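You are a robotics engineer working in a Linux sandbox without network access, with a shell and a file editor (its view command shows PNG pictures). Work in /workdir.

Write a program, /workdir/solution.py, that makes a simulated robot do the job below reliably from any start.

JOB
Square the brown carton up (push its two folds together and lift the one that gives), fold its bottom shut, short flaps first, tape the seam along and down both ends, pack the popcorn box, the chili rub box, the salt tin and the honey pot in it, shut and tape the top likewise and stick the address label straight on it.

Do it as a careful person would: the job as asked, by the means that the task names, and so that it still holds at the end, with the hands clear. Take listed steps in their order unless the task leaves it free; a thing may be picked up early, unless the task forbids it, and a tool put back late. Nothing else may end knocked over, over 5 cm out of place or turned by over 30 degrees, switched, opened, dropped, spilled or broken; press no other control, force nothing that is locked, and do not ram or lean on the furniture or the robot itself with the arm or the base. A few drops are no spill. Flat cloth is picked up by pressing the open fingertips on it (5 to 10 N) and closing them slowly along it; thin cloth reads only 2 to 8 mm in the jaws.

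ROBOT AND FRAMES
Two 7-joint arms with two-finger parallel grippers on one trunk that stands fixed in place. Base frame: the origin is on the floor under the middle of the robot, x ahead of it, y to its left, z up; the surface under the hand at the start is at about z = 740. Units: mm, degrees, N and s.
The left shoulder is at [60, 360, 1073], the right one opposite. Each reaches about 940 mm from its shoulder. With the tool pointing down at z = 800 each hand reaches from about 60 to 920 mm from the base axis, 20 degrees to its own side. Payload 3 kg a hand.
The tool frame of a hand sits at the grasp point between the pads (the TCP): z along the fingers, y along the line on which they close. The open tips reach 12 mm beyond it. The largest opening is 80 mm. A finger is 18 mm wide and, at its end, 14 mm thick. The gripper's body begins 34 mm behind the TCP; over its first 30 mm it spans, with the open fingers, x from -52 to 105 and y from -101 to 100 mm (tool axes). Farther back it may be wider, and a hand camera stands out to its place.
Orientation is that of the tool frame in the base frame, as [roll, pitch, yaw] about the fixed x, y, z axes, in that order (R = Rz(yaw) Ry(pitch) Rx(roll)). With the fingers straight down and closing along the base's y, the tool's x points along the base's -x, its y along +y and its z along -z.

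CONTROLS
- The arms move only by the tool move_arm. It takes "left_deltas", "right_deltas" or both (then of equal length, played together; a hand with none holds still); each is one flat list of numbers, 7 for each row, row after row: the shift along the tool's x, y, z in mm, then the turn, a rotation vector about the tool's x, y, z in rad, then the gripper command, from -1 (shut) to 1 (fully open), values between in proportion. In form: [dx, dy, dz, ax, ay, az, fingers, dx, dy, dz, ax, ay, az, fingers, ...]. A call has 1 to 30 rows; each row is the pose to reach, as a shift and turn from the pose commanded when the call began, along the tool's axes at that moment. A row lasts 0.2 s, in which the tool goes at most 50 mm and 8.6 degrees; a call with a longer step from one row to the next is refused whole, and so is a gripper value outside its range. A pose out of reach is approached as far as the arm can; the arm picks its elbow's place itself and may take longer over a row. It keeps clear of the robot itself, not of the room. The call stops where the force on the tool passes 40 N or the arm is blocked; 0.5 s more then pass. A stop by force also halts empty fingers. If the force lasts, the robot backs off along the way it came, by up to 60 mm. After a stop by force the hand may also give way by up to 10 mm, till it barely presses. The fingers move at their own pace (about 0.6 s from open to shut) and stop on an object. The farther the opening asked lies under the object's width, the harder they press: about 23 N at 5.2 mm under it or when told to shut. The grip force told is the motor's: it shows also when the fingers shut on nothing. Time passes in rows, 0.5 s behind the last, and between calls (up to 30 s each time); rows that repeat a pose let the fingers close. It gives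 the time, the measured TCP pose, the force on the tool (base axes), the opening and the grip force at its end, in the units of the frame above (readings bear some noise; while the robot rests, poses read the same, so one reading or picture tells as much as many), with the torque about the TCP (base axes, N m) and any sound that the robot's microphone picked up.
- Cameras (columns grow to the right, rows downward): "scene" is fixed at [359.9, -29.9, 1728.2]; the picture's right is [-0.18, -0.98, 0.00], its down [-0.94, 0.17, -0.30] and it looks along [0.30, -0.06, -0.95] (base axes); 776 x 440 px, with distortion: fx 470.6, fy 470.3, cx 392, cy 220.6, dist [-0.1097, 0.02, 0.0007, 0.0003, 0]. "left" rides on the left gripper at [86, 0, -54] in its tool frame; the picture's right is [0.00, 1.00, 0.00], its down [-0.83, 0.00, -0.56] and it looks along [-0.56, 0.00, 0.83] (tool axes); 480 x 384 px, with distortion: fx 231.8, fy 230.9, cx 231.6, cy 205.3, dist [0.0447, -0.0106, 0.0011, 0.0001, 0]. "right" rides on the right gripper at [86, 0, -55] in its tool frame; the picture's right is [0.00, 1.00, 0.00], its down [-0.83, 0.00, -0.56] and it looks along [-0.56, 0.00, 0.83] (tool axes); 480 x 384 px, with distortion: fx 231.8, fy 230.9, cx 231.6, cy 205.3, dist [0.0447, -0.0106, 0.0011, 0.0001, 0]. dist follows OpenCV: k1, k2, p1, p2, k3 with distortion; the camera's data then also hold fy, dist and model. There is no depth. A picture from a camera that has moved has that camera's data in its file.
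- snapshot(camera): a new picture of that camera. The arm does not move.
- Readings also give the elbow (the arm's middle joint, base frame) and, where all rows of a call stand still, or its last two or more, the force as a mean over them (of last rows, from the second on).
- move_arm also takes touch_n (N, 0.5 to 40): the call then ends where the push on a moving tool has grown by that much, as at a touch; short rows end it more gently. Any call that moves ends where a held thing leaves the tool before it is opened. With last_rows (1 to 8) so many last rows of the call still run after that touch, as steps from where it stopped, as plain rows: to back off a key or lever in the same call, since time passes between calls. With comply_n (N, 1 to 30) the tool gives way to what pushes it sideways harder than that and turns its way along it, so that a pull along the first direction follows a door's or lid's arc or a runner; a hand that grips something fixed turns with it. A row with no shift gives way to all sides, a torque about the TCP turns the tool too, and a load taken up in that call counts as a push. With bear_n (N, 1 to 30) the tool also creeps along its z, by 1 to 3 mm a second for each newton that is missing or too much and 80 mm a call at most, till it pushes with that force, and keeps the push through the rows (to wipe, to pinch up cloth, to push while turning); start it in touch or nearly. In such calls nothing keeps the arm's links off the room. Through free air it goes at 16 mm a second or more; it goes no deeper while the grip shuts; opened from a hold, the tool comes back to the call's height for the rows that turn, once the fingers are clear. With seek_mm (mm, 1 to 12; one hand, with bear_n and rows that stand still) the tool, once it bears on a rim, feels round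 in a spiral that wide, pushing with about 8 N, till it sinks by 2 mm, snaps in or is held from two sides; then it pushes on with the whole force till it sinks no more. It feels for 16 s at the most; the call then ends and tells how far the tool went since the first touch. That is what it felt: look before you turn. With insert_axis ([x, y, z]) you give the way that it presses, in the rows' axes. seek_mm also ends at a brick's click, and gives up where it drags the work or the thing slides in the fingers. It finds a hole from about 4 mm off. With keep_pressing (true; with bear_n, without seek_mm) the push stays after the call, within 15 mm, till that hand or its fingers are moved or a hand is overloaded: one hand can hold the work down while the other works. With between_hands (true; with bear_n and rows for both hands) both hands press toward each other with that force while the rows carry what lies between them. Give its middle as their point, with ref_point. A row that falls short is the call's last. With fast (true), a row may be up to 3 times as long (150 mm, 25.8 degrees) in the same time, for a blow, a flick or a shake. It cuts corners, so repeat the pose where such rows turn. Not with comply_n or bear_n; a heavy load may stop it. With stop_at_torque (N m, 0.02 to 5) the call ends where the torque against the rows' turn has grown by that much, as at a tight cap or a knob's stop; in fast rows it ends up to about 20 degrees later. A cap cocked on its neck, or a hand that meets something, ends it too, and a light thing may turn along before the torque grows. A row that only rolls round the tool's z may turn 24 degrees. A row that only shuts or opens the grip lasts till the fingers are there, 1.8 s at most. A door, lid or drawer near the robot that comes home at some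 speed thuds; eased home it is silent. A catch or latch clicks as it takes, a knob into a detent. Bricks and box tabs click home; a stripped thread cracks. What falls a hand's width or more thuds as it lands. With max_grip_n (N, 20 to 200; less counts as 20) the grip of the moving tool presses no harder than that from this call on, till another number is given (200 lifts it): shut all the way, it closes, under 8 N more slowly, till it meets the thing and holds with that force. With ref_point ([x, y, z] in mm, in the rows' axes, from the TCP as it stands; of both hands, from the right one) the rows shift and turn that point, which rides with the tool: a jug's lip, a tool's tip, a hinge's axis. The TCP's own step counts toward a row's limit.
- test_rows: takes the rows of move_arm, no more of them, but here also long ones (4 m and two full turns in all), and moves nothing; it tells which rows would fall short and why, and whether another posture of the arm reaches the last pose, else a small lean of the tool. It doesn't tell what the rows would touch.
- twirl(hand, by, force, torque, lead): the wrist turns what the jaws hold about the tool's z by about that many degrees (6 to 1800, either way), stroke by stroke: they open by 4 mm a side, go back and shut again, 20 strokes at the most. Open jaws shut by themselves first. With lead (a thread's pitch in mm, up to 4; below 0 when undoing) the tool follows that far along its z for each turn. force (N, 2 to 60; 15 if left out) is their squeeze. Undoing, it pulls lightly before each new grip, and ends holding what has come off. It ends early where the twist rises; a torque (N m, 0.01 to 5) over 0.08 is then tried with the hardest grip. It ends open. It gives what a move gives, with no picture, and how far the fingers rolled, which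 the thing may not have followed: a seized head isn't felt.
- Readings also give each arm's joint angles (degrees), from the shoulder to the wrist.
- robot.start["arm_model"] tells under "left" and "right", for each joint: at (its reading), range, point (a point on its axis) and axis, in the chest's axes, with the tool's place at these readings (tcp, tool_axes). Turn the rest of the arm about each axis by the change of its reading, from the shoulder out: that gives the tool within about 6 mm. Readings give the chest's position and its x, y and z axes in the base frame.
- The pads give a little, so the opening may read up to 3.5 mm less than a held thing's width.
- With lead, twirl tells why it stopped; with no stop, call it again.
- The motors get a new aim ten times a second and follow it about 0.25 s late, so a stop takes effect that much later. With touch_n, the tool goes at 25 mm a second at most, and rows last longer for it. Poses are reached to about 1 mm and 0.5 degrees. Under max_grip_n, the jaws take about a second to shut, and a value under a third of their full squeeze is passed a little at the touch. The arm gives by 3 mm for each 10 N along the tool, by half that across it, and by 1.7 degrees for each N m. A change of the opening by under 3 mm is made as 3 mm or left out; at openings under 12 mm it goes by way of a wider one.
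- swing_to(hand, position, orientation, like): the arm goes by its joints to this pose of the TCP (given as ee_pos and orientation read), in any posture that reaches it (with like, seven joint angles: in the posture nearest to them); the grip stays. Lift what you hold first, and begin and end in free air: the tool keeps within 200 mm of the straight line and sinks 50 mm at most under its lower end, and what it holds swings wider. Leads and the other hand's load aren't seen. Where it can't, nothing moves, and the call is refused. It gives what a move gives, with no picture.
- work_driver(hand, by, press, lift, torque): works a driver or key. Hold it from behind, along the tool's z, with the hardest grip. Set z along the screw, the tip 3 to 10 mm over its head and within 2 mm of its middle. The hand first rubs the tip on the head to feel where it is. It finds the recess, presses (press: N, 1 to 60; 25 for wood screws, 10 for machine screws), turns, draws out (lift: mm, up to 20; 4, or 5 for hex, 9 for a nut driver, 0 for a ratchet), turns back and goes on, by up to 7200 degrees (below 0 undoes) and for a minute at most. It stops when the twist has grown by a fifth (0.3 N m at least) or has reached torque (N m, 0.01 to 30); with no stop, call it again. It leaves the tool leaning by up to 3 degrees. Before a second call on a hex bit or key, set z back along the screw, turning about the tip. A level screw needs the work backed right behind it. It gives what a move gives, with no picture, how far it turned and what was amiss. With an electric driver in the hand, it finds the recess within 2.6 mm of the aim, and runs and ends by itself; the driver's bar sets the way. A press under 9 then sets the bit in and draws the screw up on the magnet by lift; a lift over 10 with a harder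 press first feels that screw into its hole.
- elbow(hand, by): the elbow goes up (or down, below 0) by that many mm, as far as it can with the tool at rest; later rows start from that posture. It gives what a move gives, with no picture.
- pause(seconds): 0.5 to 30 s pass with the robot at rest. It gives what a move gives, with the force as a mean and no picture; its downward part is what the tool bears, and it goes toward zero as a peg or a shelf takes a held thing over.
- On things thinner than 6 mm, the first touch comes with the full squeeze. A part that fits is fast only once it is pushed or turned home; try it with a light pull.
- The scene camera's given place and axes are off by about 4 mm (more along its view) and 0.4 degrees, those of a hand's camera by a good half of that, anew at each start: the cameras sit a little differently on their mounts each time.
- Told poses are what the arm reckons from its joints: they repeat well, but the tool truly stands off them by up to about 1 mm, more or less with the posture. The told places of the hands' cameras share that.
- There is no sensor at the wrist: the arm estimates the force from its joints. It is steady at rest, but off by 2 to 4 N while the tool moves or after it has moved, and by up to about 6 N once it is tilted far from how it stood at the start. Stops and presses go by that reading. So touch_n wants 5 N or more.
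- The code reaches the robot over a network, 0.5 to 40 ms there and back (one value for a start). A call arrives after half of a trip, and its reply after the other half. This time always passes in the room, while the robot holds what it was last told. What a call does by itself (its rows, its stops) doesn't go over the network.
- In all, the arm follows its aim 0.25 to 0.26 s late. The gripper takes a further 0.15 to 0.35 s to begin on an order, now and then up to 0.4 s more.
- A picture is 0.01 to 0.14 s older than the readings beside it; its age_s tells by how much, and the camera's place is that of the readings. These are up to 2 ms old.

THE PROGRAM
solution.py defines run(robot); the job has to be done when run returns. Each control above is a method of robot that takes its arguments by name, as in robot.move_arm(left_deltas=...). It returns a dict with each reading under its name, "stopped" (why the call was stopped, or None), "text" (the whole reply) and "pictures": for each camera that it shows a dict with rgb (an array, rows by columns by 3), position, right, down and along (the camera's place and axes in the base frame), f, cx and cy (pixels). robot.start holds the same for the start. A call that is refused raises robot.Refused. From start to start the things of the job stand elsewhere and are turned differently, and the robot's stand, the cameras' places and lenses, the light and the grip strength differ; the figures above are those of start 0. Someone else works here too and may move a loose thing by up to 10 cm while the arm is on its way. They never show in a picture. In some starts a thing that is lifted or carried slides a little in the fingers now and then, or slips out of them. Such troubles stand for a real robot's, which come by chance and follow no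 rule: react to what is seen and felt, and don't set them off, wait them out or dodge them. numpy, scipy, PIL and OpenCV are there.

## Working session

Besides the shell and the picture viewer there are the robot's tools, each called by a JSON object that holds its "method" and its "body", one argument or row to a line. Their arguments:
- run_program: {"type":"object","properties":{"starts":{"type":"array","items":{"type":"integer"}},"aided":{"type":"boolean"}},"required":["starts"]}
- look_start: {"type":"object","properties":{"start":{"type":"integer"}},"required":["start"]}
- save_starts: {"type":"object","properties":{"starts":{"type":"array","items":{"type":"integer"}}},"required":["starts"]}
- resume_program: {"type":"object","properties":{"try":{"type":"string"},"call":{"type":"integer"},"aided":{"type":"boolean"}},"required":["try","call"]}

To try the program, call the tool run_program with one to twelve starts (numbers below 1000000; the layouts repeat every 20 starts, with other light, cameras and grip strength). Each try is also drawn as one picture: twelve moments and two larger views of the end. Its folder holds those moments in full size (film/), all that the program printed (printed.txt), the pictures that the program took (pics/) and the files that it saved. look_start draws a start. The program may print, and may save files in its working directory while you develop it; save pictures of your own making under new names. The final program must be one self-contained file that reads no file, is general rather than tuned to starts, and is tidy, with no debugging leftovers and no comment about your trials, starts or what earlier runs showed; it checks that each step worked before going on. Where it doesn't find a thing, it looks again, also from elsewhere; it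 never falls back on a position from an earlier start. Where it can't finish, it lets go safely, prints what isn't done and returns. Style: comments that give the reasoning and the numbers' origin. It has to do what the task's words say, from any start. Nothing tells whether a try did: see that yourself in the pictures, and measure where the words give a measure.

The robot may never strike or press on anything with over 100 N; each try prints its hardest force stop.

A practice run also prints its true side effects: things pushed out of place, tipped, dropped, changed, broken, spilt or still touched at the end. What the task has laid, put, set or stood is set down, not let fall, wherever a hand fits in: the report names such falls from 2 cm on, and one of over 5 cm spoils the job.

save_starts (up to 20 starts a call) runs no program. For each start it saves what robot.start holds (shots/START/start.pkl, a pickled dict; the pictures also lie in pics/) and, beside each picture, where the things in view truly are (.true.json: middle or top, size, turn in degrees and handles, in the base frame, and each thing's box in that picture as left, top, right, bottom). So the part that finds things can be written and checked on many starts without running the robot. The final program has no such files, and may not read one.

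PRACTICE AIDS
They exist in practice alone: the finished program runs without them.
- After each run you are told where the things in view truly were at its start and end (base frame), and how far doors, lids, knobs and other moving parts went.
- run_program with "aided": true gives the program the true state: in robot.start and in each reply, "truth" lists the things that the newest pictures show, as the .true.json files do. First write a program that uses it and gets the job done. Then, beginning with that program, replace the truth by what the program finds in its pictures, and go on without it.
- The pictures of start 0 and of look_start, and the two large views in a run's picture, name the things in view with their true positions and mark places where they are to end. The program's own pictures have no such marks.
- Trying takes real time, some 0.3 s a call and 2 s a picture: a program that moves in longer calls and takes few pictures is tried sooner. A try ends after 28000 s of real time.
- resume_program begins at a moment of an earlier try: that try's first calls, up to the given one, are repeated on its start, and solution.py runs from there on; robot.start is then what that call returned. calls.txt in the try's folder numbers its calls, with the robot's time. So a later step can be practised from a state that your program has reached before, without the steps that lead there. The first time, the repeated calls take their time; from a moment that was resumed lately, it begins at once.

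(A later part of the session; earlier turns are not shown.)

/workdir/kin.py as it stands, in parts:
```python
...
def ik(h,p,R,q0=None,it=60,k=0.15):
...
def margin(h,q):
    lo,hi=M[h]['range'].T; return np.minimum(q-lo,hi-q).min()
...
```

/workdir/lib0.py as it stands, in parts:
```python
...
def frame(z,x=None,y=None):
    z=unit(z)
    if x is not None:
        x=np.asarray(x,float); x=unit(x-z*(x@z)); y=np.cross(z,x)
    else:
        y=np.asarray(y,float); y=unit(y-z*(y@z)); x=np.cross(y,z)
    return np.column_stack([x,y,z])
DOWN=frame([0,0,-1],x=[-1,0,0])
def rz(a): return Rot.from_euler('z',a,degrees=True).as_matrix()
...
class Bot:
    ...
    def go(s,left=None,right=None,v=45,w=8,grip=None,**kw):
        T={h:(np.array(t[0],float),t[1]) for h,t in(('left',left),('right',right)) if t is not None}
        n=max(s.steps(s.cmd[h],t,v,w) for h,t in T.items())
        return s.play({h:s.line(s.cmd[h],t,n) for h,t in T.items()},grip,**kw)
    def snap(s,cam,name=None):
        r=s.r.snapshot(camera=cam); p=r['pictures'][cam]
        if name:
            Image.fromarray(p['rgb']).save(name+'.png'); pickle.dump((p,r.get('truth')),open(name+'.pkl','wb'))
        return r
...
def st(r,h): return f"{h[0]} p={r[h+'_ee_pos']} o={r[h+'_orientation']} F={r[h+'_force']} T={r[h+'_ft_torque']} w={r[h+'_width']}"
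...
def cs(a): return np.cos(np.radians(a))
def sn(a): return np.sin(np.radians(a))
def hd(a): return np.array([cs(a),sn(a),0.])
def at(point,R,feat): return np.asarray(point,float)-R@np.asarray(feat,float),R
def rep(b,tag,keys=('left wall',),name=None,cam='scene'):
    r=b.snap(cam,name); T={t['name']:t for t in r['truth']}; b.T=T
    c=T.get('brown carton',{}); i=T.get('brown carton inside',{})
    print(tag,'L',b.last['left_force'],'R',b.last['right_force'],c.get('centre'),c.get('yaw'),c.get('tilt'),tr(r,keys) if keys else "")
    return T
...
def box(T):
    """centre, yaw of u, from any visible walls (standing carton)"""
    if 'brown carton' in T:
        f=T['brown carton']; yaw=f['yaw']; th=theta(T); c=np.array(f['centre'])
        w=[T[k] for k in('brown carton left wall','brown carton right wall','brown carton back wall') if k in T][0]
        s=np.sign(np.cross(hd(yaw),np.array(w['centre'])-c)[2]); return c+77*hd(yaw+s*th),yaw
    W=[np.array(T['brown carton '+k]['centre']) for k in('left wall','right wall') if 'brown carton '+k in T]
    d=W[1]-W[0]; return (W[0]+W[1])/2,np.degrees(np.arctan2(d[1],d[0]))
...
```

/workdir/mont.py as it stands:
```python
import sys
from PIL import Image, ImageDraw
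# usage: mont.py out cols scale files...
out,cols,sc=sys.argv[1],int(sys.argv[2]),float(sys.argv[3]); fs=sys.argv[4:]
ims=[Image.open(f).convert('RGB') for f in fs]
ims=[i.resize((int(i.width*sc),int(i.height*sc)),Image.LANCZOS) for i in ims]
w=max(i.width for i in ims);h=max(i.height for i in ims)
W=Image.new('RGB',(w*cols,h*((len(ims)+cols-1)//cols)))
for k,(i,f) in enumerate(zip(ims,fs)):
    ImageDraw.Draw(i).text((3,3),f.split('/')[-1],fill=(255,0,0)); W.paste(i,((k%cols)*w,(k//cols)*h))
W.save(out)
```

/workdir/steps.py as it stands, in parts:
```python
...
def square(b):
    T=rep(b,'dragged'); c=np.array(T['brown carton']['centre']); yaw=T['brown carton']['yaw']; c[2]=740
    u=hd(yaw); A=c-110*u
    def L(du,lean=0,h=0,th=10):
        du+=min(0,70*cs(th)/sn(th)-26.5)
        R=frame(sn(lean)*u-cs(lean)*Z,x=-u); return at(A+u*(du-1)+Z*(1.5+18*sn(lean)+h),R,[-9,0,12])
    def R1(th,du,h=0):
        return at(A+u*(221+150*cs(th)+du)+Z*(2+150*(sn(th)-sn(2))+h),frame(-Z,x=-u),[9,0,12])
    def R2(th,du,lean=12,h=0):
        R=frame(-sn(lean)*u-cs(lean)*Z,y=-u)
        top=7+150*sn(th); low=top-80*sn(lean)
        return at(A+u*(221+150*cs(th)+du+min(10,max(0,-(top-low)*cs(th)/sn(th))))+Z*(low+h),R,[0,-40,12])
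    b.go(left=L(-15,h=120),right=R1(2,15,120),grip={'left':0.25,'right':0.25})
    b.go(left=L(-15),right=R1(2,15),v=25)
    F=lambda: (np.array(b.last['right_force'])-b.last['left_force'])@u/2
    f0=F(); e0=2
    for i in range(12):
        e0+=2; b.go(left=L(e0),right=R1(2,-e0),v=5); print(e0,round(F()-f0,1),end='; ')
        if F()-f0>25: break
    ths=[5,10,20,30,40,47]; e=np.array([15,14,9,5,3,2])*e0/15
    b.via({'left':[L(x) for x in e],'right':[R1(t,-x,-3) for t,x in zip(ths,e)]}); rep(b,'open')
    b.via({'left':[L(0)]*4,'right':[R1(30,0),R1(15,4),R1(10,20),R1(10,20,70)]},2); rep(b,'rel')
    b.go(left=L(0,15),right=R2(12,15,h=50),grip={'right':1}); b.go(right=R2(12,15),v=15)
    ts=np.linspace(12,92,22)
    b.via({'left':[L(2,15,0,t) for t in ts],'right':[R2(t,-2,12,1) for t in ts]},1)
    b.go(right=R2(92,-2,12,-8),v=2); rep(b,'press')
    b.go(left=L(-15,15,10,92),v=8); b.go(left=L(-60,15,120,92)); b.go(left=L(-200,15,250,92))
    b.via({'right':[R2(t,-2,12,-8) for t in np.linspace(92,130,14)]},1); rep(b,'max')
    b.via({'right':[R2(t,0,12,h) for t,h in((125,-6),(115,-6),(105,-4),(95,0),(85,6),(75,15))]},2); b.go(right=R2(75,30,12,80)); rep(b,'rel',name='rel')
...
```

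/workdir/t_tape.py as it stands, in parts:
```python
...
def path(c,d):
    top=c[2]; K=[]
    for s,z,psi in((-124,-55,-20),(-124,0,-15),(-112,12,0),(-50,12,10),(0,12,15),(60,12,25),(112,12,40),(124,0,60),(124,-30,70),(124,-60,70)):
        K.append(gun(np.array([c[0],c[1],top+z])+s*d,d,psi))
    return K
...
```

```bash
cd /workdir; python3 -c "
import json,glob
for t in json.load(open(glob.glob('shots/14/pics/*scene.true.json')[0]))['things']: print({k:v for k,v in t.items() if k not in('box',)})
" | cut -c1-300
```

```text
{'name': 'brown carton', 'centre': [629.0, -185.0, 742.0], 'size': [220.0, 106.0, 4.0], 'yaw': -90.0, 'tilt': 0, 'foot_top_z': [740.0, 743.0]}
{'name': 'popcorn box', 'centre': [700.0, 32.0, 771.0], 'size': [72.0, 50.0, 38.0], 'yaw': -90.0, 'tilt': 0, 'foot_top_z': [752.0, 790.0]}
{'name': 'brown carton inside', 'top': [581.0, -185.0, 818.0], 'size': [208.0, 138.0], 'yaw': -90.0}
{'name': 'chili rub box', 'centre': [700.0, 138.0, 768.0], 'size': [72.0, 46.0, 32.0], 'yaw': -90.0, 'tilt': 0, 'foot_top_z': [752.0, 784.0]}
{'name': 'salt tin', 'centre': [796.0, 35.0, 772.0], 'size': [53.0, 53.0, 40.0], 'yaw': -90.0, 'tilt': 0, 'foot_top_z': [752.0, 792.0]}
{'name': 'honey pot', 'centre': [796.0, 135.0, 775.0], 'size': [49.0, 49.0, 46.0], 'yaw': -90.0, 'tilt': 0, 'foot_top_z': [752.0, 798.0]}
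{'name': 'address label', 'centre': [537.0, 60.0, 815.0], 'size': [76.0, 114.0, 0.0], 'yaw': -90.0, 'tilt': 0, 'foot_top_z': [814.0, 816.0]}
{'name': 'brown carton back wall', 'centre': [629.0, -335.0, 751.0], 'moves': 'turns', 'axis': [-1.0, 0.0, 0.0], 'pivot': [629.0, -445.0, 749.0], 'now': 178.0, 'shut_open': [90.0, 0.0]}
{'name': 'brown carton back bottom flap', 'centre': [537.0, -335.0, 751.0], 'handles': [[508.0, -370.0, 751.0]], 'moves': 'turns', 'axis': [0.0, -1.0, 0.0], 'pivot': [575.0, -335.0, 751.0], 'now': 0.0, 'shut_open': [90.0, 0.0]}
{'name': 'brown carton back top flap', 'centre': [720.0, -335.0, 751.0], 'handles': [[750.0, -335.0, 751.0]], 'moves': 'turns', 'axis': [0.0, 1.0, 0.0], 'pivot': [682.0, -335.0, 751.0], 'now': 0.0, 'shut_open': [90.0, 0.0]}
{'name': 'brown carton front bottom flap', 'centre': [537.0, -185.0, 742.0], 'handles': [[507.0, -149.0, 742.0]], 'moves': 'turns', 'axis': [0.0, 1.0, 0.0], 'pivot': [575.0, -185.0, 742.0], 'now': 0.0, 'shut_open': [90.0, 0.0]}
{'name': 'label feeder', 'centre': [563.0, 60.0, 777.0], 'size': [120.0, 118.0, 75.0], 'yaw': -90.0, 'tilt': 0, 'foot_top_z': [740.0, 815.0]}
{'name': 'brown carton left bottom flap', 'centre': [541.0, -150.0, 748.0], 'handles': [[511.0, -174.0, 749.0]], 'moves': 'turns', 'axis': [0.0, -1.0, 0.03], 'pivot': [579.0, -150.0, 748.0], 'now': 0.0, 'shut_open': [90.0, 0.0]}
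{'name': 'brown carton left wall', 'centre': [629.0, -150.0, 748.0], 'moves': 'turns', 'axis': [-1.0, 0.0, 0.0], 'pivot': [629.0, -225.0, 749.0], 'now': 2.0, 'shut_open': [90.0, 0.0]}
{'name': 'brown carton front top flap', 'centre': [720.0, -185.0, 742.0], 'handles': [[750.0, -185.0, 742.0]], 'moves': 'turns', 'axis': [0.0, -1.0, 0.0], 'pivot': [682.0, -185.0, 742.0], 'now': 0.0, 'shut_open': [90.0, 0.0]}
{'name': 'red tape gun', 'centre': [659.0, -559.0, 769.0], 'size': [307.0, 125.0, 58.0], 'yaw': 0.0, 'tilt': 0, 'foot_top_z': [740.0, 798.0], 'handles': [[565.0, -577.0, 769.0]]}
```

View /workdir/runs/045_start14/rel.png

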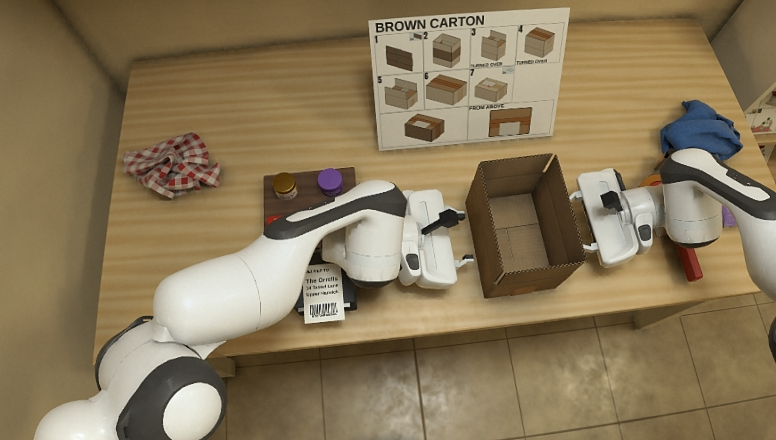

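```bash
cd /workdir; python3 -c "
import json,glob
for s in range(20):
    T={}
    for f in glob.glob(f'shots/{s}/pics/*.true.json'):
        for t in json.load(open(f))['things']: T[t['name']]=t
    o=[]
    for k in('popcorn box','chili rub box','salt tin','honey pot','gift board','label feeder','address label','red tape gun','brown carton'):
        t=T.get(k); o.append('--' if not t else f\"{t['centre'][0]:.0f},{t['centre'][1]:.0f},{t['yaw']:.0f}\".ljust(13))
    print(str(s).ljust(2),' '.join(o), T['popcorn box']['size'] if 'popcorn box' in T else '')
"; ls v | tail -40
```

```text
0  704,40,-89    703,146,-89   800,45,-89    799,145,-89   752,94,-89    566,75,-101   541,80,-101   -- 613,-196,-108 [72.0, 50.0, 38.0]
1  706,23,-94    714,129,-94   802,19,-94    809,119,-94   758,73,-94    557,66,-76    532,60,-76    -- 680,-177,-110 [72.0, 50.0, 38.0]
2  711,32,-91    712,138,-91   807,34,-91    808,134,-91   -- 577,48,-92    551,49,-92    -- 612,-204,-107 [72.0, 50.0, 38.0]
3  699,35,-89    698,141,-89   795,39,-89    794,139,-89   -- -- 520,43,-74    -- 612,-211,-81  [72.0, 50.0, 38.0]
4  706,43,-97    718,148,-97   801,34,-97    813,134,-97   760,90,-97    548,71,-88    523,71,-88    -- 614,-172,-104 [72.0, 50.0, 38.0]
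5  701,49,-104   727,152,-104  795,28,-104   819,125,-104  760,89,-104   538,38,-76    513,32,-76    -- 680,-177,-126 [72.0, 50.0, 38.0]
6  686,33,-101   706,137,-101  781,18,-101   800,116,-101  743,76,-101   539,78,-90    513,78,-90    -- 645,-200,-74  [72.0, 50.0, 38.0]
7  705,12,-95    714,118,-95   801,7,-95     810,106,-95   -- 562,63,-103   537,69,-103   -- 670,-190,-100 [72.0, 50.0, 38.0]
8  695,52,-89    694,158,-89   791,56,-89    790,156,-89   743,105,-89   551,71,-107   526,79,-107   -- 569,-193,-75  [72.0, 50.0, 38.0]
9  711,8,-92     716,114,-92   807,7,-92     811,107,-92   -- 544,29,-70    519,20,-70    659,-544,-5   604,-187,-97  [72.0, 50.0, 38.0]
10 709,42,-104   733,145,-104  803,23,-104   826,120,-104  768,83,-104   559,60,-107   534,68,-107   -- 650,-186,-121 [72.0, 50.0, 38.0]
11 698,51,-99    715,155,-99   793,38,-99    809,137,-99   -- 537,45,-93    511,47,-93    -- 634,-165,-80  [72.0, 50.0, 38.0]
12 712,45,-99    728,149,-99   807,33,-99    823,131,-99   767,90,-99    557,31,-97    531,34,-97    -- -- [72.0, 50.0, 38.0]
13 698,26,-93    703,132,-93   794,24,-93    799,124,-93   749,77,-93    549,51,-112   525,61,-112   -- 678,-187,-100 [72.0, 50.0, 38.0]
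14 700,32,-90    700,138,-90   796,35,-90    796,135,-90   -- 563,60,-90    537,60,-90    659,-559,0    629,-185,-90  [72.0, 50.0, 38.0]
15 706,39,-100   724,143,-100  801,25,-100   818,124,-100  -- 572,84,-85    546,82,-85    657,-564,7    616,-185,-81  [72.0, 50.0, 38.0]
16 709,34,-96    721,139,-96   805,26,-96    816,125,-96   -- 567,85,-85    541,83,-85    -- 624,-167,-99  [72.0, 50.0, 38.0]
17 691,44,-94    699,150,-94   787,40,-94    794,140,-94   -- 532,82,-97    506,85,-97    -- 623,-195,-102 [72.0, 50.0, 38.0]
18 695,21,-101   715,125,-101  790,6,-101    809,104,-101  752,64,-101   554,31,-99    528,35,-99    -- 585,-218,-96  [72.0, 50.0, 38.0]
19 705,30,-96    716,135,-96   801,23,-96    812,122,-96   758,77,-96    551,35,-82    525,31,-82    -- 658,-201,-83  [72.0, 50.0, 38.0]
m1.png
m2.png
s0.png
s1.png
s2.png
s3.png
sheet0.png
sheet12.png
sheet18.png
sheet6.png
```

```bash
cd /workdir; python3 mont.py v/m1.png 3 1 shots/14/pics/000_left.png shots/2/pics/000_left.png shots/13/pics/000_left.png shots/9/pics/000_left.png shots/8/pics/000_left.png shots/5/pics/000_left.png; ls runs/00[1-3]_start14
```

```text
a_gun0.pkl
a_gun0.png
a_gun1.pkl
a_gun1.png
a_gun2.pkl
a_gun2.png
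a_gun3.pkl
a_gun3.png
a_gun4.pkl
a_gun4.png
a_lab0.pkl
a_lab0.png
a_lab1.pkl
a_lab1.png
a_lab2.pkl
a_lab2.png
a_scene.pkl
a_scene.png
a_sign0.pkl
a_sign0.png
a_sign1.pkl
a_sign1.png
a_sign2.pkl
a_sign2.png
a_sign3.pkl
a_sign3.png
calls.txt
film
film.png
pics
printed.txt
solution.py
```

View /workdir/v/m1.png

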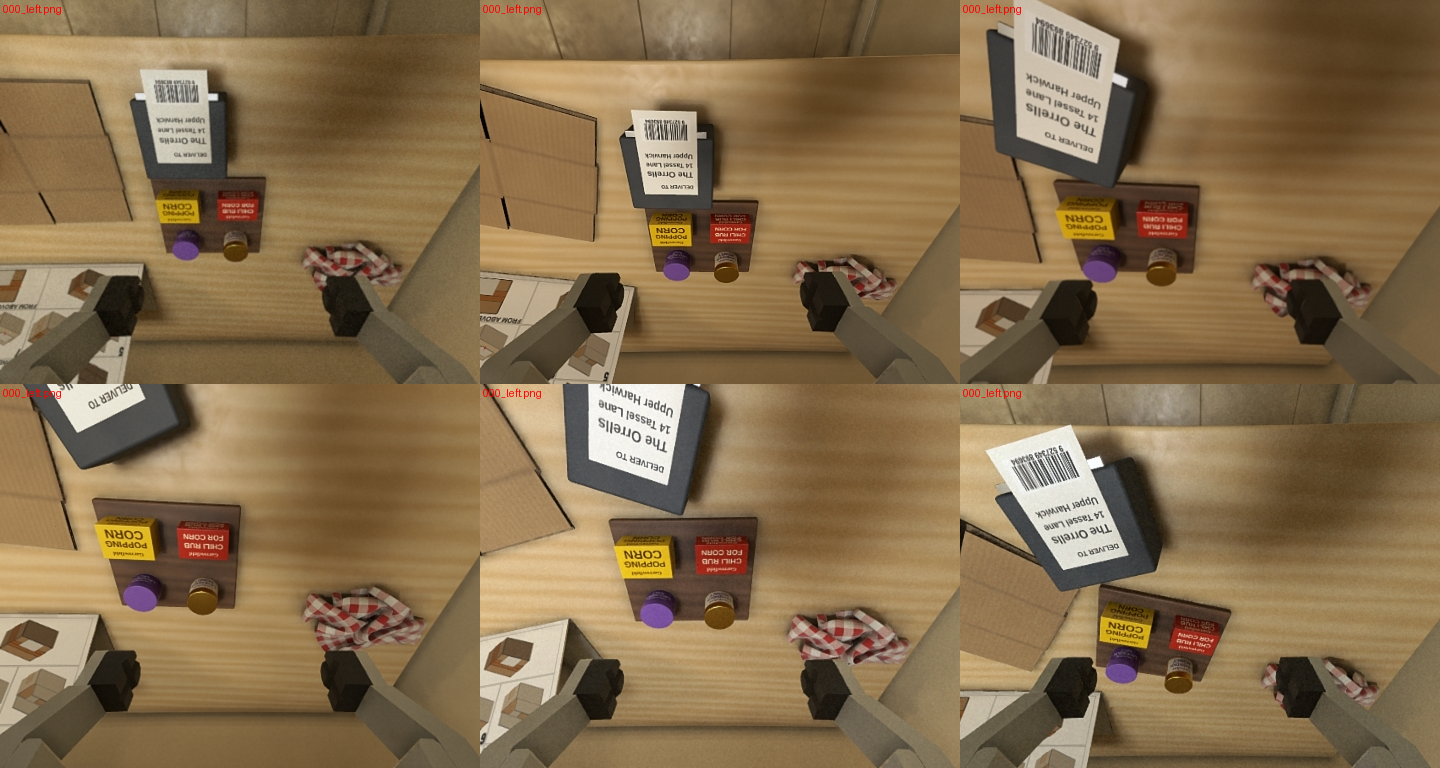

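```bash
cd /workdir
cat > t_ik3.py <<'E'
from lib0 import *
import kin
def best(h,p,R,q0):
    q,e=kin.ik(h,p,R,q0,it=60); return (kin.margin(h,q) if e<1 else -e),q
qL=np.array([0,30,10,100,0,70,-165.]); qR=np.array([2,-5,0,130,0,50,2.])
for x,y in((600,-250),(600,-280),(620,-280),(590,-300)):
  for yaw in(0,-15,-25,-35):
    f=hd(yaw); c=np.array([x,y,0.]); o=[]
    for t,z,l in((10,778,20),(38,778,24),(35,825,15),(20,980,20),(-10,825,12)):
        R=frame(-Z*cs(l)+f*sn(l),x=f); m,q=best('left',c+f*t+Z*z,R,qL); o.append(f'{m:.0f}/{q[3]:.0f}/{q[6]:.0f}')
    u=hd(yaw-90)
    for xi,ze,l in((-25,40,35),(18,-28,18)):
      for h,s,q0 in(('left',-1,np.array([0,30,10,100,0,70,15.])),('right',1,qR)):
        R=frame(-s*u*sn(l)-cs(l)*Z,x=-f); k=np.sign(R[:,1]@(-s*u)); m,q=best(h,*at(c+s*u*(109-xi)+Z*(843+ze),R,[0,k*40,12]),q0); o.append(f'{h[0]}{m:.0f}')
    print(x,y,yaw,*o)
E
python3 t_ik3.py
```

```text
600 -250 0 29/53/-116 23/43/-116 22/32/-125 44/52/-120 35/56/-120 l55 r54 l52 r48
600 -250 -15 31/58/-130 25/48/-131 24/37/-139 46/57/-134 37/61/-134 l51 r40 l45 r39
600 -250 -25 31/60/-140 25/49/-141 24/38/-149 47/59/-143 37/63/-143 l43 r32 l39 r34
600 -250 -35 31/61/-150 24/50/-152 24/39/-159 46/61/-153 37/64/-153 l29 r25 l29 r30
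600 -280 0 -3/30/-122 -15/16/-122 -22/6/-128 -4/31/-126 21/29/-123 l55 r56 l50 r49
600 -280 -15 21/40/-133 -15/29/-138 -27/32/-143 31/37/-137 28/45/-136 l49 r42 l42 r40
600 -280 -25 23/44/-143 -8/38/-149 -30/32/-153 36/42/-146 30/48/-145 l40 r33 l34 r35
600 -280 -35 23/47/-153 -7/20/-161 -23/48/-164 38/45/-155 30/51/-155 l-6 r26 l-4 r30
620 -280 0 -45/29/-124 -119/25/-123 -43/6/-129 -17/6/-129 -12/10/-127 l56 r60 l47 r53
620 -280 -15 -8/36/-139 -77/33/-139 -37/6/-144 -9/38/-143 -3/29/-142 l46 r46 l39 r44
620 -280 -25 -3/23/-151 -71/31/-151 -31/9/-155 -5/32/-153 21/32/-150 l36 r37 l29 r38
620 -280 -35 13/27/-161 -60/31/-163 -98/53/-164 -2/27/-163 24/38/-159 l-26 r29 l-16 r33
590 -300 0 -23/26/-121 -26/62/-121 -71/32/-126 -15/6/-126 -9/40/-124 l54 r56 l49 r48
590 -300 -15 -5/22/-137 -68/31/-137 -70/34/-141 -6/33/-140 19/27/-138 l48 r42 l41 r39
590 -300 -25 14/27/-146 -45/30/-148 -30/6/-152 -1/27/-150 25/38/-146 l40 r33 l33 r34
590 -300 -35 18/36/-155 -37/29/-160 -77/61/-162 25/31/-157 26/42/-155 l-8 r25 l-10 r29
```

```bash
cd /workdir; cat > solution.py <<'E'
import sys; sys.path.insert(0,'/workdir')
from steps import *
def run(robot):
    b=Bot(robot); b.last=robot.pause(seconds=0.5); b.g={'left':1,'right':1}
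    T=rep(b,'s'); c,yaw=box(T); c[2]=847.5; yaw=(yaw+90)%180-90; n=hd(yaw+90); u=hd(yaw)
    b.go(**{h:(b.cmd[h][0]+s*n*30+Z*80,b.cmd[h][1]) for h,s in(('left',1),('right',-1))})
    b.go(left=([560,-100,1020],DOWN),right=([600,-520,1020],DOWN)); print(q(b))
    def P(h,th,r=55,up=0,lean=25):
        o=n*(1 if h=='left' else -1); R=frame(-Z*cs(lean)-o*sn(lean),x=o); m=-o*cs(th)+Z*sn(th)
        return at(c+o*77+r*(o*sn(th)+Z*cs(th))+m*(1.5+9*abs(m@R[:,0]))+Z*up,R,[0,0,12])
    b.go(left=P('left',-25,up=60),right=P('right',-25,up=60)); print(q(b))
    b.go(left=P('left',-25),right=P('right',-25),v=15)
    F=lambda:(b.last['left_force'],b.last['right_force'])
    print(F())
    for a,e in((0,0),(30,30),(60,60),(90,68),(110,68),(125,68)):
        b.go(left=P('left',a),right=P('right',e),v=6); T=rep(b,f'{a}',('front t','back t'))
    robot.pause(seconds=4); b.snap('scene','s0')
    b.via({'left':[P('left',110),P('left',90),P('left',60,up=10),P('left',40,up=60)],'right':[P('right',60),P('right',40),P('right',20,up=10),P('right',0,up=60)]})
    b.go(left=([560,50,1050],DOWN))
    T=rep(b,'rel',('front t','back t'),name='s1'); print(box(T))
E
true
```

```text
(no output)
```

{"method": "resume_program", "body": {
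  "try": "045_start14",
  "call": 346,
  "aided": true
}}

```text
start 14: the program ran to its end; ended at 494 s after 23 calls; force stops 0; side effects: none; picture: runs/046_start14/film.png
truly, at the start (base frame, mm): brown carton middle [629.0, -185.0, 742.0], turned -90.0 degrees; popcorn box middle [700.0, 32.0, 771.0], turned -90.0 degrees; brown carton inside top [581.0, -185.0, 818.0], turned -90.0 degrees; chili rub box middle [700.0, 138.0, 768.0], turned -90.0 degrees; salt tin middle [796.0, 35.0, 772.0], turned -90.0 degrees; honey pot middle [796.0, 135.0, 775.0], turned -90.0 degrees; address label middle [537.0, 60.0, 815.0], turned -90.0 degrees; brown carton back wall middle [629.0, -335.0, 751.0], turned to 178.0 degrees (shut 90.0, open 0.0); brown carton back bottom flap middle [537.0, -335.0, 751.0], turned to 0.0 degrees (shut 90.0, open 0.0); brown carton back top flap middle [720.0, -335.0, 751.0], turned to 0.0 degrees (shut 90.0, open 0.0); brown carton front bottom flap middle [537.0, -185.0, 742.0], turned to 0.0 degrees (shut 90.0, open 0.0); label feeder middle [563.0, 60.0, 777.0], turned -90.0 degrees; brown carton left bottom flap middle [541.0, -150.0, 748.0], turned to 0.0 degrees (shut 90.0, open 0.0); brown carton left wall middle [629.0, -150.0, 748.0], turned to 2.0 degrees (shut 90.0, open 0.0); brown carton front top flap middle [720.0, -185.0, 742.0], turned to 0.0 degrees (shut 90.0, open 0.0); red tape gun middle [659.0, -559.0, 769.0], turned 0.0 degrees
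truly, at the end (base frame, mm): brown carton middle [624.0, -418.0, 795.0], turned -179.0 degrees; popcorn box middle [700.0, 32.0, 771.0], turned -90.0 degrees; brown carton inside top [623.0, -341.0, 748.0], turned -179.0 degrees; chili rub box middle [700.0, 138.0, 768.0], turned -90.0 degrees; salt tin middle [796.0, 35.0, 772.0], turned -90.0 degrees; honey pot middle [796.0, 135.0, 775.0], turned -90.0 degrees; address label middle [537.0, 60.0, 815.0], turned -90.0 degrees; brown carton front top flap middle [625.0, -441.0, 878.0], turned to -38.0 degrees (shut 90.0, open 0.0); brown carton right top flap middle [510.0, -343.0, 882.0], turned to -0.0 degrees (shut 90.0, open 0.0); brown carton left top flap middle [734.0, -339.0, 882.0], turned to 0.0 degrees (shut 90.0, open 0.0); brown carton back top flap middle [619.0, -228.0, 861.0], turned to -69.7 degrees (shut 90.0, open 0.0); brown carton right wall middle [510.0, -343.0, 795.0], turned to 88.9 degrees (shut 90.0, open 0.0); brown carton left wall middle [734.0, -339.0, 795.0], turned to 88.9 degrees (shut 90.0, open 0.0); brown carton back wall middle [619.0, -264.0, 795.0], turned to 91.1 degrees (shut 90.0, open 0.0); brown carton front bottom flap middle [624.0, -380.0, 742.0], turned to 90.0 degrees (shut 90.0, open 0.0); brown carton right bottom flap middle [548.0, -342.0, 745.0], turned to 89.7 degrees (shut 90.0, open 0.0)
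truly, parts that move: brown carton back wall turns from 90 (shut) to 0 (open) degrees: 178 at the start, 91.1 to 178 on the way, 91.1 at the end; brown carton back bottom flap turns from 90 (shut) to 0 (open) degrees: 0 at the start, 0 to 90 on the way, 90 at the end; brown carton back top flap turns from 90 (shut) to 0 (open) degrees: 0 at the start, -119.9 to 1.2 on the way, -69.7 at the end; brown carton front bottom flap turns from 90 (shut) to 0 (open) degrees: 0 at the start, 0 to 90.1 on the way, 90 at the end; brown carton left bottom flap turns from 90 (shut) to 0 (open) degrees: 0 at the start, 0 to 89.8 on the way, 89.7 at the end; brown carton left wall turns from 90 (shut) to 0 (open) degrees: 2 at the start, 2 to 88.9 on the way, 88.9 at the end; brown carton front top flap turns from 90 (shut) to 0 (open) degrees: 0 at the start, -67.2 to 0.5 on the way, -38 at the end; brown carton right bottom flap turns from 90 (shut) to 0 (open) degrees: 89.8 at the start, 89.7 to 89.8 on the way, 89.7 at the end
s L [2.3, -3.3, -1.0] R [-0.8, 2.5, -2.1] [624.0, -417.0, 795.0] -179.0 90 C left wall:88.9
('qL', [32, 26, 13, 91, -6, 64, 47], 'qR', [-60, 8, 45, 120, -6, 55, -12])
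('qL', [32, 64, 32, 45, -13, 57, -41], 'qR', [-68, 25, 62, 120, 3, 51, -100])
([0.3, -1.9, -0.9], [-0.7, -1.0, 1.5])
0 L [0.6, -4.8, -0.6] R [-2.2, 3.3, -0.8] [624.0, -417.0, 795.0] -179.0 90 C front top flap:-8.4; C back top flap:-8.7
30 L [-0.6, -7.2, 1.0] R [-0.9, 4.8, 2.1] [624.0, -417.0, 795.0] -179.0 90 C front top flap:-27.3; C back top flap:-27.9
60 L [-0.3, -5.6, 2.7] R [-0.9, 1.5, 4.6] [624.0, -417.0, 795.0] -179.0 90 C front top flap:-59.2; C back top flap:-56.8
90 L [-0.7, -5.5, 3.4] R [-2.0, 0.3, 4.1] [624.0, -417.0, 795.0] -179.0 90 C back top flap:-86.6; C front top flap:-67.0
110 L [-0.3, -4.0, 3.6] R [-2.1, -0.1, 3.2] [624.0, -417.0, 795.0] -179.0 90 C back top flap:-106.9; C front top flap:-67.2
125 L [-1.3, -1.8, 4.6] R [-2.0, -0.2, 3.1] [624.0, -417.0, 795.0] -179.0 90 C back top flap:-119.6; C front top flap:-67.2
rel L [0.4, -2.6, -0.7] R [-1.2, -1.6, 0.3] [624.0, -418.0, 795.0] -179.0 90 C front top flap:-38.0; C back top flap:-69.7
(array([ 621.17843443, -341.05171368,  795.        ]), -179.0)
```

```bash
cd /workdir; tail -1 runs/046_start14/calls.txt; cat > solution.py <<'E'
import sys; sys.path.insert(0,'/workdir')
from steps import *
def run(robot):
    b=Bot(robot); b.last=robot.pause(seconds=0.5); b.g={'left':1,'right':1}
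    T=rep(b,'s'); c,yaw=box(T); c[2]=847.5; yaw=(yaw+90)%180-90; n=hd(yaw+90); u=hd(yaw)
    b.go(left=([560,200,1050],DOWN))
    th=35; w=-n*sn(th)+Z*cs(th); R=frame(-w,x=-u); p=c-n*77+w*60
    b.go(right=(p+w*70,R),grip={'right':0.2}); b.go(right=(p,R),v=15); b.grip('right',-1,5); print(q(b))
    goal=np.array([592,-250,847.5]); ks=[]
    for k in np.linspace(0,1,18)[1:]:
        Q=rz((-12-yaw-90)*k); ks.append((c+(goal-c)*k+Q@(p-c),Q@R))
    b.via({'right':ks},1); print(q(b)); b.grip('right',0.2,3); p,R=b.cmd['right']; b.go(right=(p-R[:,2]*70,R)); b.go(right=([450,-550,1050],DOWN))
    T=rep(b,'yawed',('front t','back t'),name='s0'); c,yaw=box(T); print(c,yaw); c[2]=0; f=hd((yaw+90+90)%180-90)
    L=lambda f,l: frame(-Z*cs(l)+f*sn(l),x=f)
    b.go(left=([600,200,1000],rz(-90)@DOWN)); b.go(left=([650,100,950],L(X,15))); print(q(b))
    for name,H,off,l0,l1,t,z0 in(('popcorn box',38,0,15,23,45,747),('chili rub box',32,15,18,20,9,747),('salt tin',40,0,18,18,43,785),('honey pot',46,0,12,12,-11,779)):
        T=rep(b,name,()); 
        if name not in T: T={t['name']:t for t in b.snap('left')['truth']}
        o=T[name]; g=hd(o['yaw']+90); R=L(g,l0); p=np.array(o['centre'])+g*off; p[2]=752+H-4
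        b.go(left=(p+Z*70,R),grip={'left':1}); b.snap('left','a'+name[:2]); b.go(left=(p,R),v=12); b.grip('left',-1,5); print(st(b.last,'left'))
        b.go(left=([p[0]-40,p[1],990],R)); print(st(b.last,'left')); R=L(f,l1); e=c+f*t
        b.go(left=(e+Z*990,R)); b.snap('left','b'+name[:2]); b.go(left=(e+Z*(z0+H+15),R),v=15); print(st(b.last,'left'),q(b)[1]); rep(b,'in',('front t','back t'),name='c'+name[:2])
        b.go(left=(e+Z*(z0+H-6),R),v=2,touch_n=6); print(st(b.last,'left')); b.grip('left',1,4); b.go(left=(e+Z*990,R),v=20)
        b.go(left=([650,0,990],R)); T=rep(b,'out',(name,'front t','back t'),name='d'+name[:2])
E
true
```

```text
369 493.8 s snapshot
```

{"method": "resume_program", "body": {
  "try": "046_start14",
  "call": 369,
  "aided": true
}}

```text
start 14: the program ran to its end; ended at 608 s after 75 calls; force stops 0; side effects: none; picture: runs/047_start14/film.png
truly, at the start (base frame, mm): brown carton middle [629.0, -185.0, 742.0], turned -90.0 degrees; popcorn box middle [700.0, 32.0, 771.0], turned -90.0 degrees; brown carton inside top [581.0, -185.0, 818.0], turned -90.0 degrees; chili rub box middle [700.0, 138.0, 768.0], turned -90.0 degrees; salt tin middle [796.0, 35.0, 772.0], turned -90.0 degrees; honey pot middle [796.0, 135.0, 775.0], turned -90.0 degrees; address label middle [537.0, 60.0, 815.0], turned -90.0 degrees; brown carton back wall middle [629.0, -335.0, 751.0], turned to 178.0 degrees (shut 90.0, open 0.0); brown carton back bottom flap middle [537.0, -335.0, 751.0], turned to 0.0 degrees (shut 90.0, open 0.0); brown carton back top flap middle [720.0, -335.0, 751.0], turned to 0.0 degrees (shut 90.0, open 0.0); brown carton front bottom flap middle [537.0, -185.0, 742.0], turned to 0.0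 degrees (shut 90.0, open 0.0); label feeder middle [563.0, 60.0, 777.0], turned -90.0 degrees; brown carton left bottom flap middle [541.0, -150.0, 748.0], turned to 0.0 degrees (shut 90.0, open 0.0); brown carton left wall middle [629.0, -150.0, 748.0], turned to 2.0 degrees (shut 90.0, open 0.0); brown carton front top flap middle [720.0, -185.0, 742.0], turned to 0.0 degrees (shut 90.0, open 0.0); red tape gun middle [659.0, -559.0, 769.0], turned 0.0 degrees
truly, at the end (base frame, mm): brown carton middle [532.0, -239.0, 795.0], turned 78.0 degrees; popcorn box middle [631.0, -262.0, 764.0], turned -103.0 degrees; chili rub box middle [563.0, -248.0, 768.0], turned -103.0 degrees; salt tin middle [637.0, -260.0, 803.0], turned -103.0 degrees; honey pot middle [590.0, -237.0, 812.0], turned -121.0 degrees; address label middle [537.0, 60.0, 815.0], turned -90.0 degrees; brown carton right top flap middle [631.0, -145.0, 882.0], turned to -0.0 degrees (shut 90.0, open 0.0); label feeder middle [563.0, 60.0, 777.0], turned -90.0 degrees; brown carton right wall middle [631.0, -145.0, 795.0], turned to 88.9 degrees (shut 90.0, open 0.0); gift board middle [748.0, 85.0, 746.0], turned -90.0 degrees; brown carton left top flap middle [584.0, -364.0, 882.0], turned to 0.0 degrees (shut 90.0, open 0.0); brown carton front top flap middle [509.0, -234.0, 878.0], turned to -37.8 degrees (shut 90.0, open 0.0); brown carton right bottom flap middle [624.0, -182.0, 745.0], turned to 89.7 degrees (shut 90.0, open 0.0); brown carton back top flap middle [718.0, -277.0, 862.0], turned to -68.9 degrees (shut 90.0, open 0.0); brown carton back wall middle [683.0, -269.0, 795.0], turned to 91.1 degrees (shut 90.0, open 0.0); brown carton left wall middle [584.0, -363.0, 795.0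], turned to 88.9 degrees (shut 90.0, open 0.0)
truly, parts that move: brown carton back wall turns from 90 (shut) to 0 (open) degrees: 178 at the start, 91.1 to 178 on the way, 91.1 at the end; brown carton back bottom flap turns from 90 (shut) to 0 (open) degrees: 0 at the start, 0 to 90 on the way, 90 at the end; brown carton back top flap turns from 90 (shut) to 0 (open) degrees: 0 at the start, -119.9 to 0.5 on the way, -68.9 at the end; brown carton front bottom flap turns from 90 (shut) to 0 (open) degrees: 0 at the start, 0 to 90.1 on the way, 90 at the end; brown carton left bottom flap turns from 90 (shut) to 0 (open) degrees: 0 at the start, 0 to 89.8 on the way, 89.7 at the end; brown carton left wall turns from 90 (shut) to 0 (open) degrees: 2 at the start, 2 to 88.9 on the way, 88.9 at the end; brown carton front top flap turns from 90 (shut) to 0 (open) degrees: 0 at the start, -67.2 to 0.4 on the way, -37.8 at the end; brown carton right bottom flap turns from 90 (shut) to 0 (open) degrees: 89.8 at the start, 89.7 to 89.8 on the way, 89.7 at the end
[178.8, -20.1, -12.1] F=[-0.8, 3.6, 23.3] T=[-0.02, 0.5, 0.05] w=71.8 [38, 65, 20, 62, -42, 43, -120]
in L [-0.8, 3.6, 23.3] R [-3.2, -1.0, 0.7] [533.0, -239.0, 795.0] 78.0 90 C front top flap:-37.8; C back top flap:-68.9
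STOP stopped in row 4 (left hand): the force on the tool changed by as much as was asked; the commanded pose now lies on the row's line, as far along as th
l p=[601.3, -254.6, 809.5] o=[178.1, -20.5, -11.7] F=[1.4, -2.2, 1.6] T=[0.25, 0.13, 0.21] w=71.8
out L [0.3, -1.2, -1.6] R [-1.2, -0.1, 1.6] [532.0, -239.0, 795.0] 78.0 90 chili rub box@[563.0, -248.0, 768.0] y-103.0 t90; C front top flap:-37.8; C back top flap:-68.9
salt tin L [0.3, -1.2, -1.6] R [-1.2, -0.1, 1.6] [532.0, -239.0, 795.0] 78.0 90 
l p=[797.0, 33.8, 787.7] o=[-179.7, -17.8, -0.1] F=[0.7, -1.8, -0.5] T=[0.33, 0.13, 0.18] w=52.1
l p=[757.5, 33.5, 989.8] o=[-179.7, -17.8, -0.1] F=[-0.9, -0.8, -1.0] T=[0.01, 0.02, 0.16] w=52.1
l p=[635.6, -260.0, 840.0] o=[-179.9, -18.1, -12.1] F=[0.5, -1.4, -1.4] T=[0.04, 0.15, 0.01] w=52.1 [40, 73, 20, 42, -36, 55, -130]
in L [0.5, -1.4, -1.4] R [-1.0, -0.1, 1.8] [532.0, -239.0, 795.0] 78.0 90 C back top flap:-68.9
STOP stopped in row 11 (left hand): the force on the tool changed by as much as was asked; the commanded pose now lies on the row's line, as far along as t
l p=[635.5, -260.4, 820.1] o=[-180.0, -18.0, -12.0] F=[0.9, -1.1, 0.9] T=[0.29, 0.09, 0.06] w=52.1
out L [0.7, -2.4, -0.5] R [-2.1, -0.9, 0.4] [532.0, -239.0, 795.0] 78.0 90 salt tin@[635.0, -259.0, 803.0] y-102.0 t3; C front top flap:-37.8; C back top flap:-68.9
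honey pot L [0.7, -2.4, -0.5] R [-2.1, -0.9, 0.4] [532.0, -239.0, 795.0] 78.0 90 
l p=[795.9, 135.0, 794.9] o=[-179.8, -12.0, -0.1] F=[1.3, -1.9, -0.4] T=[0.1, 0.24, -0.02] w=47.8
l p=[756.6, 134.6, 991.4] o=[-179.8, -12.0, -0.1] F=[0.7, -1.6, -1.0] T=[0.26, 0.12, 0.17] w=47.8
l p=[581.5, -248.4, 840.2] o=[180.0, -12.0, -12.1] F=[0.2, -2.8, -1.3] T=[0.31, 0.04, 0.21] w=47.8 [36, 62, 24, 62, -36, 53, -125]
in L [0.2, -2.8, -1.3] R [-1.4, -1.5, -0.3] [532.0, -239.0, 795.0] 78.0 90 C front top flap:-37.8
STOP stopped in row 6 (left hand): the force on the tool changed by as much as was asked; the commanded pose now lies on the row's line, as far along as th
l p=[582.2, -248.6, 834.9] o=[179.8, -12.1, -12.0] F=[0.6, -2.9, -0.4] T=[0.39, 0.04, 0.23] w=47.8
out L [0.5, -2.6, -0.9] R [-3.5, -0.9, 1.1] [532.0, -239.0, 795.0] 78.0 90 honey pot@[590.0, -237.0, 812.0] y-121.0 t13; C front top flap:-37.8; C back top flap:-68.9
```

```bash
cd /workdir/runs/047_start14; head -22 printed.txt | cut -c1-200; python3 ../../mont.py ../../v/m1.png 3 0.8 s0.png cpo.png dpo.png bpo.png bch.png bho.png cch.png dch.png dho.png
```

```text
s L [0.3, -2.2, -0.5] R [-1.3, -1.7, 0.3] [624.0, -418.0, 795.0] -179.0 90 C left wall:88.9
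('qL', [8, -2, 9, 124, 0, 58, 17], 'qR', [-56, 31, 41, 115, 17, 54, -30])
('qL', [8, -2, 9, 124, 0, 58, 17], 'qR', [116, 42, -74, 150, 102, 9, 55])
yawed L [0.5, -2.5, -1.0] R [-2.6, -0.5, 1.8] [517.0, -236.0, 795.0] 78.0 90 C front top flap:-35.4; C back top flap:-69.4
[ 592.61082088 -250.56034911  795.        ] 78.0
('qL', [6, 21, 19, 115, -23, 34, -140], 'qR', [113, 24, -141, 141, 17, 59, -40])
popcorn box L [1.5, -0.1, -1.4] R [-2.4, 0.2, 0.7] [517.0, -236.0, 795.0] 78.0 90 
l p=[699.7, 31.4, 785.3] o=[-179.9, -14.8, -0.3] F=[-0.4, -1.5, 0.3] T=[0.2, -0.1, 0.11] w=71.8
l p=[660.3, 32.2, 987.9] o=[-179.8, -14.7, -0.3] F=[0.1, -1.3, -1.2] T=[0.18, 0.09, 0.2] w=71.8
l p=[634.8, -259.8, 800.3] o=[-180.0, -22.9, -12.5] F=[0.2, -1.2, -1.1] T=[0.31, 0.0, 0.23] w=71.8 [41, 73, 16, 48, -39, 46, -125]
in L [0.2, -1.2, -1.1] R [-1.6, 0.4, 0.1] [528.0, -238.0, 795.0] 78.0 90 C back top flap:-69.4
l p=[635.1, -260.5, 783.1] o=[179.5, -22.8, -12.3] F=[-0.1, -0.3, 3.6] T=[-0.12, 0.06, 0.27] w=71.8
out L [-0.3, -1.7, -1.8] R [-2.5, -1.0, 2.1] [541.0, -241.0, 795.0] 78.0 90 popcorn box@[639.0, -262.0, 764.0] y-103.0 t3; C front top flap:-37.9; C back top flap:-69.3
chili rub box L [-0.3, -1.7, -1.8] R [-2.5, -1.0, 2.1] [541.0, -241.0, 795.0] 78.0 90 
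l p=[715.6, 137.3, 779.0] o=[179.9, -17.9, -0.5] F=[0.8, -1.2, -0.9] T=[-0.04, 0.19, -0.03] w=71.8
l p=[676.0, 137.9, 989.0] o=[179.8, -17.9, -0.4] F=[-0.2, -1.3, -2.0] T=[0.16, -0.01, 0.03] w=71.8
l p=[600.7, -254.4, 810.1] o=[178.8, -20.1, -12.1] F=[-0.8, 3.6, 23.3] T=[-0.02, 0.5, 0.05] w=71.8 [38, 65, 20, 62, -42, 43, -120]
in L [-0.8, 3.6, 23.3] R [-3.2, -1.0, 0.7] [533.0, -239.0, 795.0] 78.0 90 C front top flap:-37.8; C back top flap:-68.9
STOP stopped in row 4 (left hand): the force on the tool changed by as much as was asked; the commanded pose now lies on the row's line, as far along as th
l p=[601.3, -254.6, 809.5] o=[178.1, -20.5, -11.7] F=[1.4, -2.2, 1.6] T=[0.25, 0.13, 0.21] w=71.8
out L [0.3, -1.2, -1.6] R [-1.2, -0.1, 1.6] [532.0, -239.0, 795.0] 78.0 90 chili rub box@[563.0, -248.0, 768.0] y-103.0 t90; C front top flap:-37.8; C back top flap:-68.9
salt tin L [0.3, -1.2, -1.6] R [-1.2, -0.1, 1.6] [532.0, -239.0, 795.0] 78.0 90 
```

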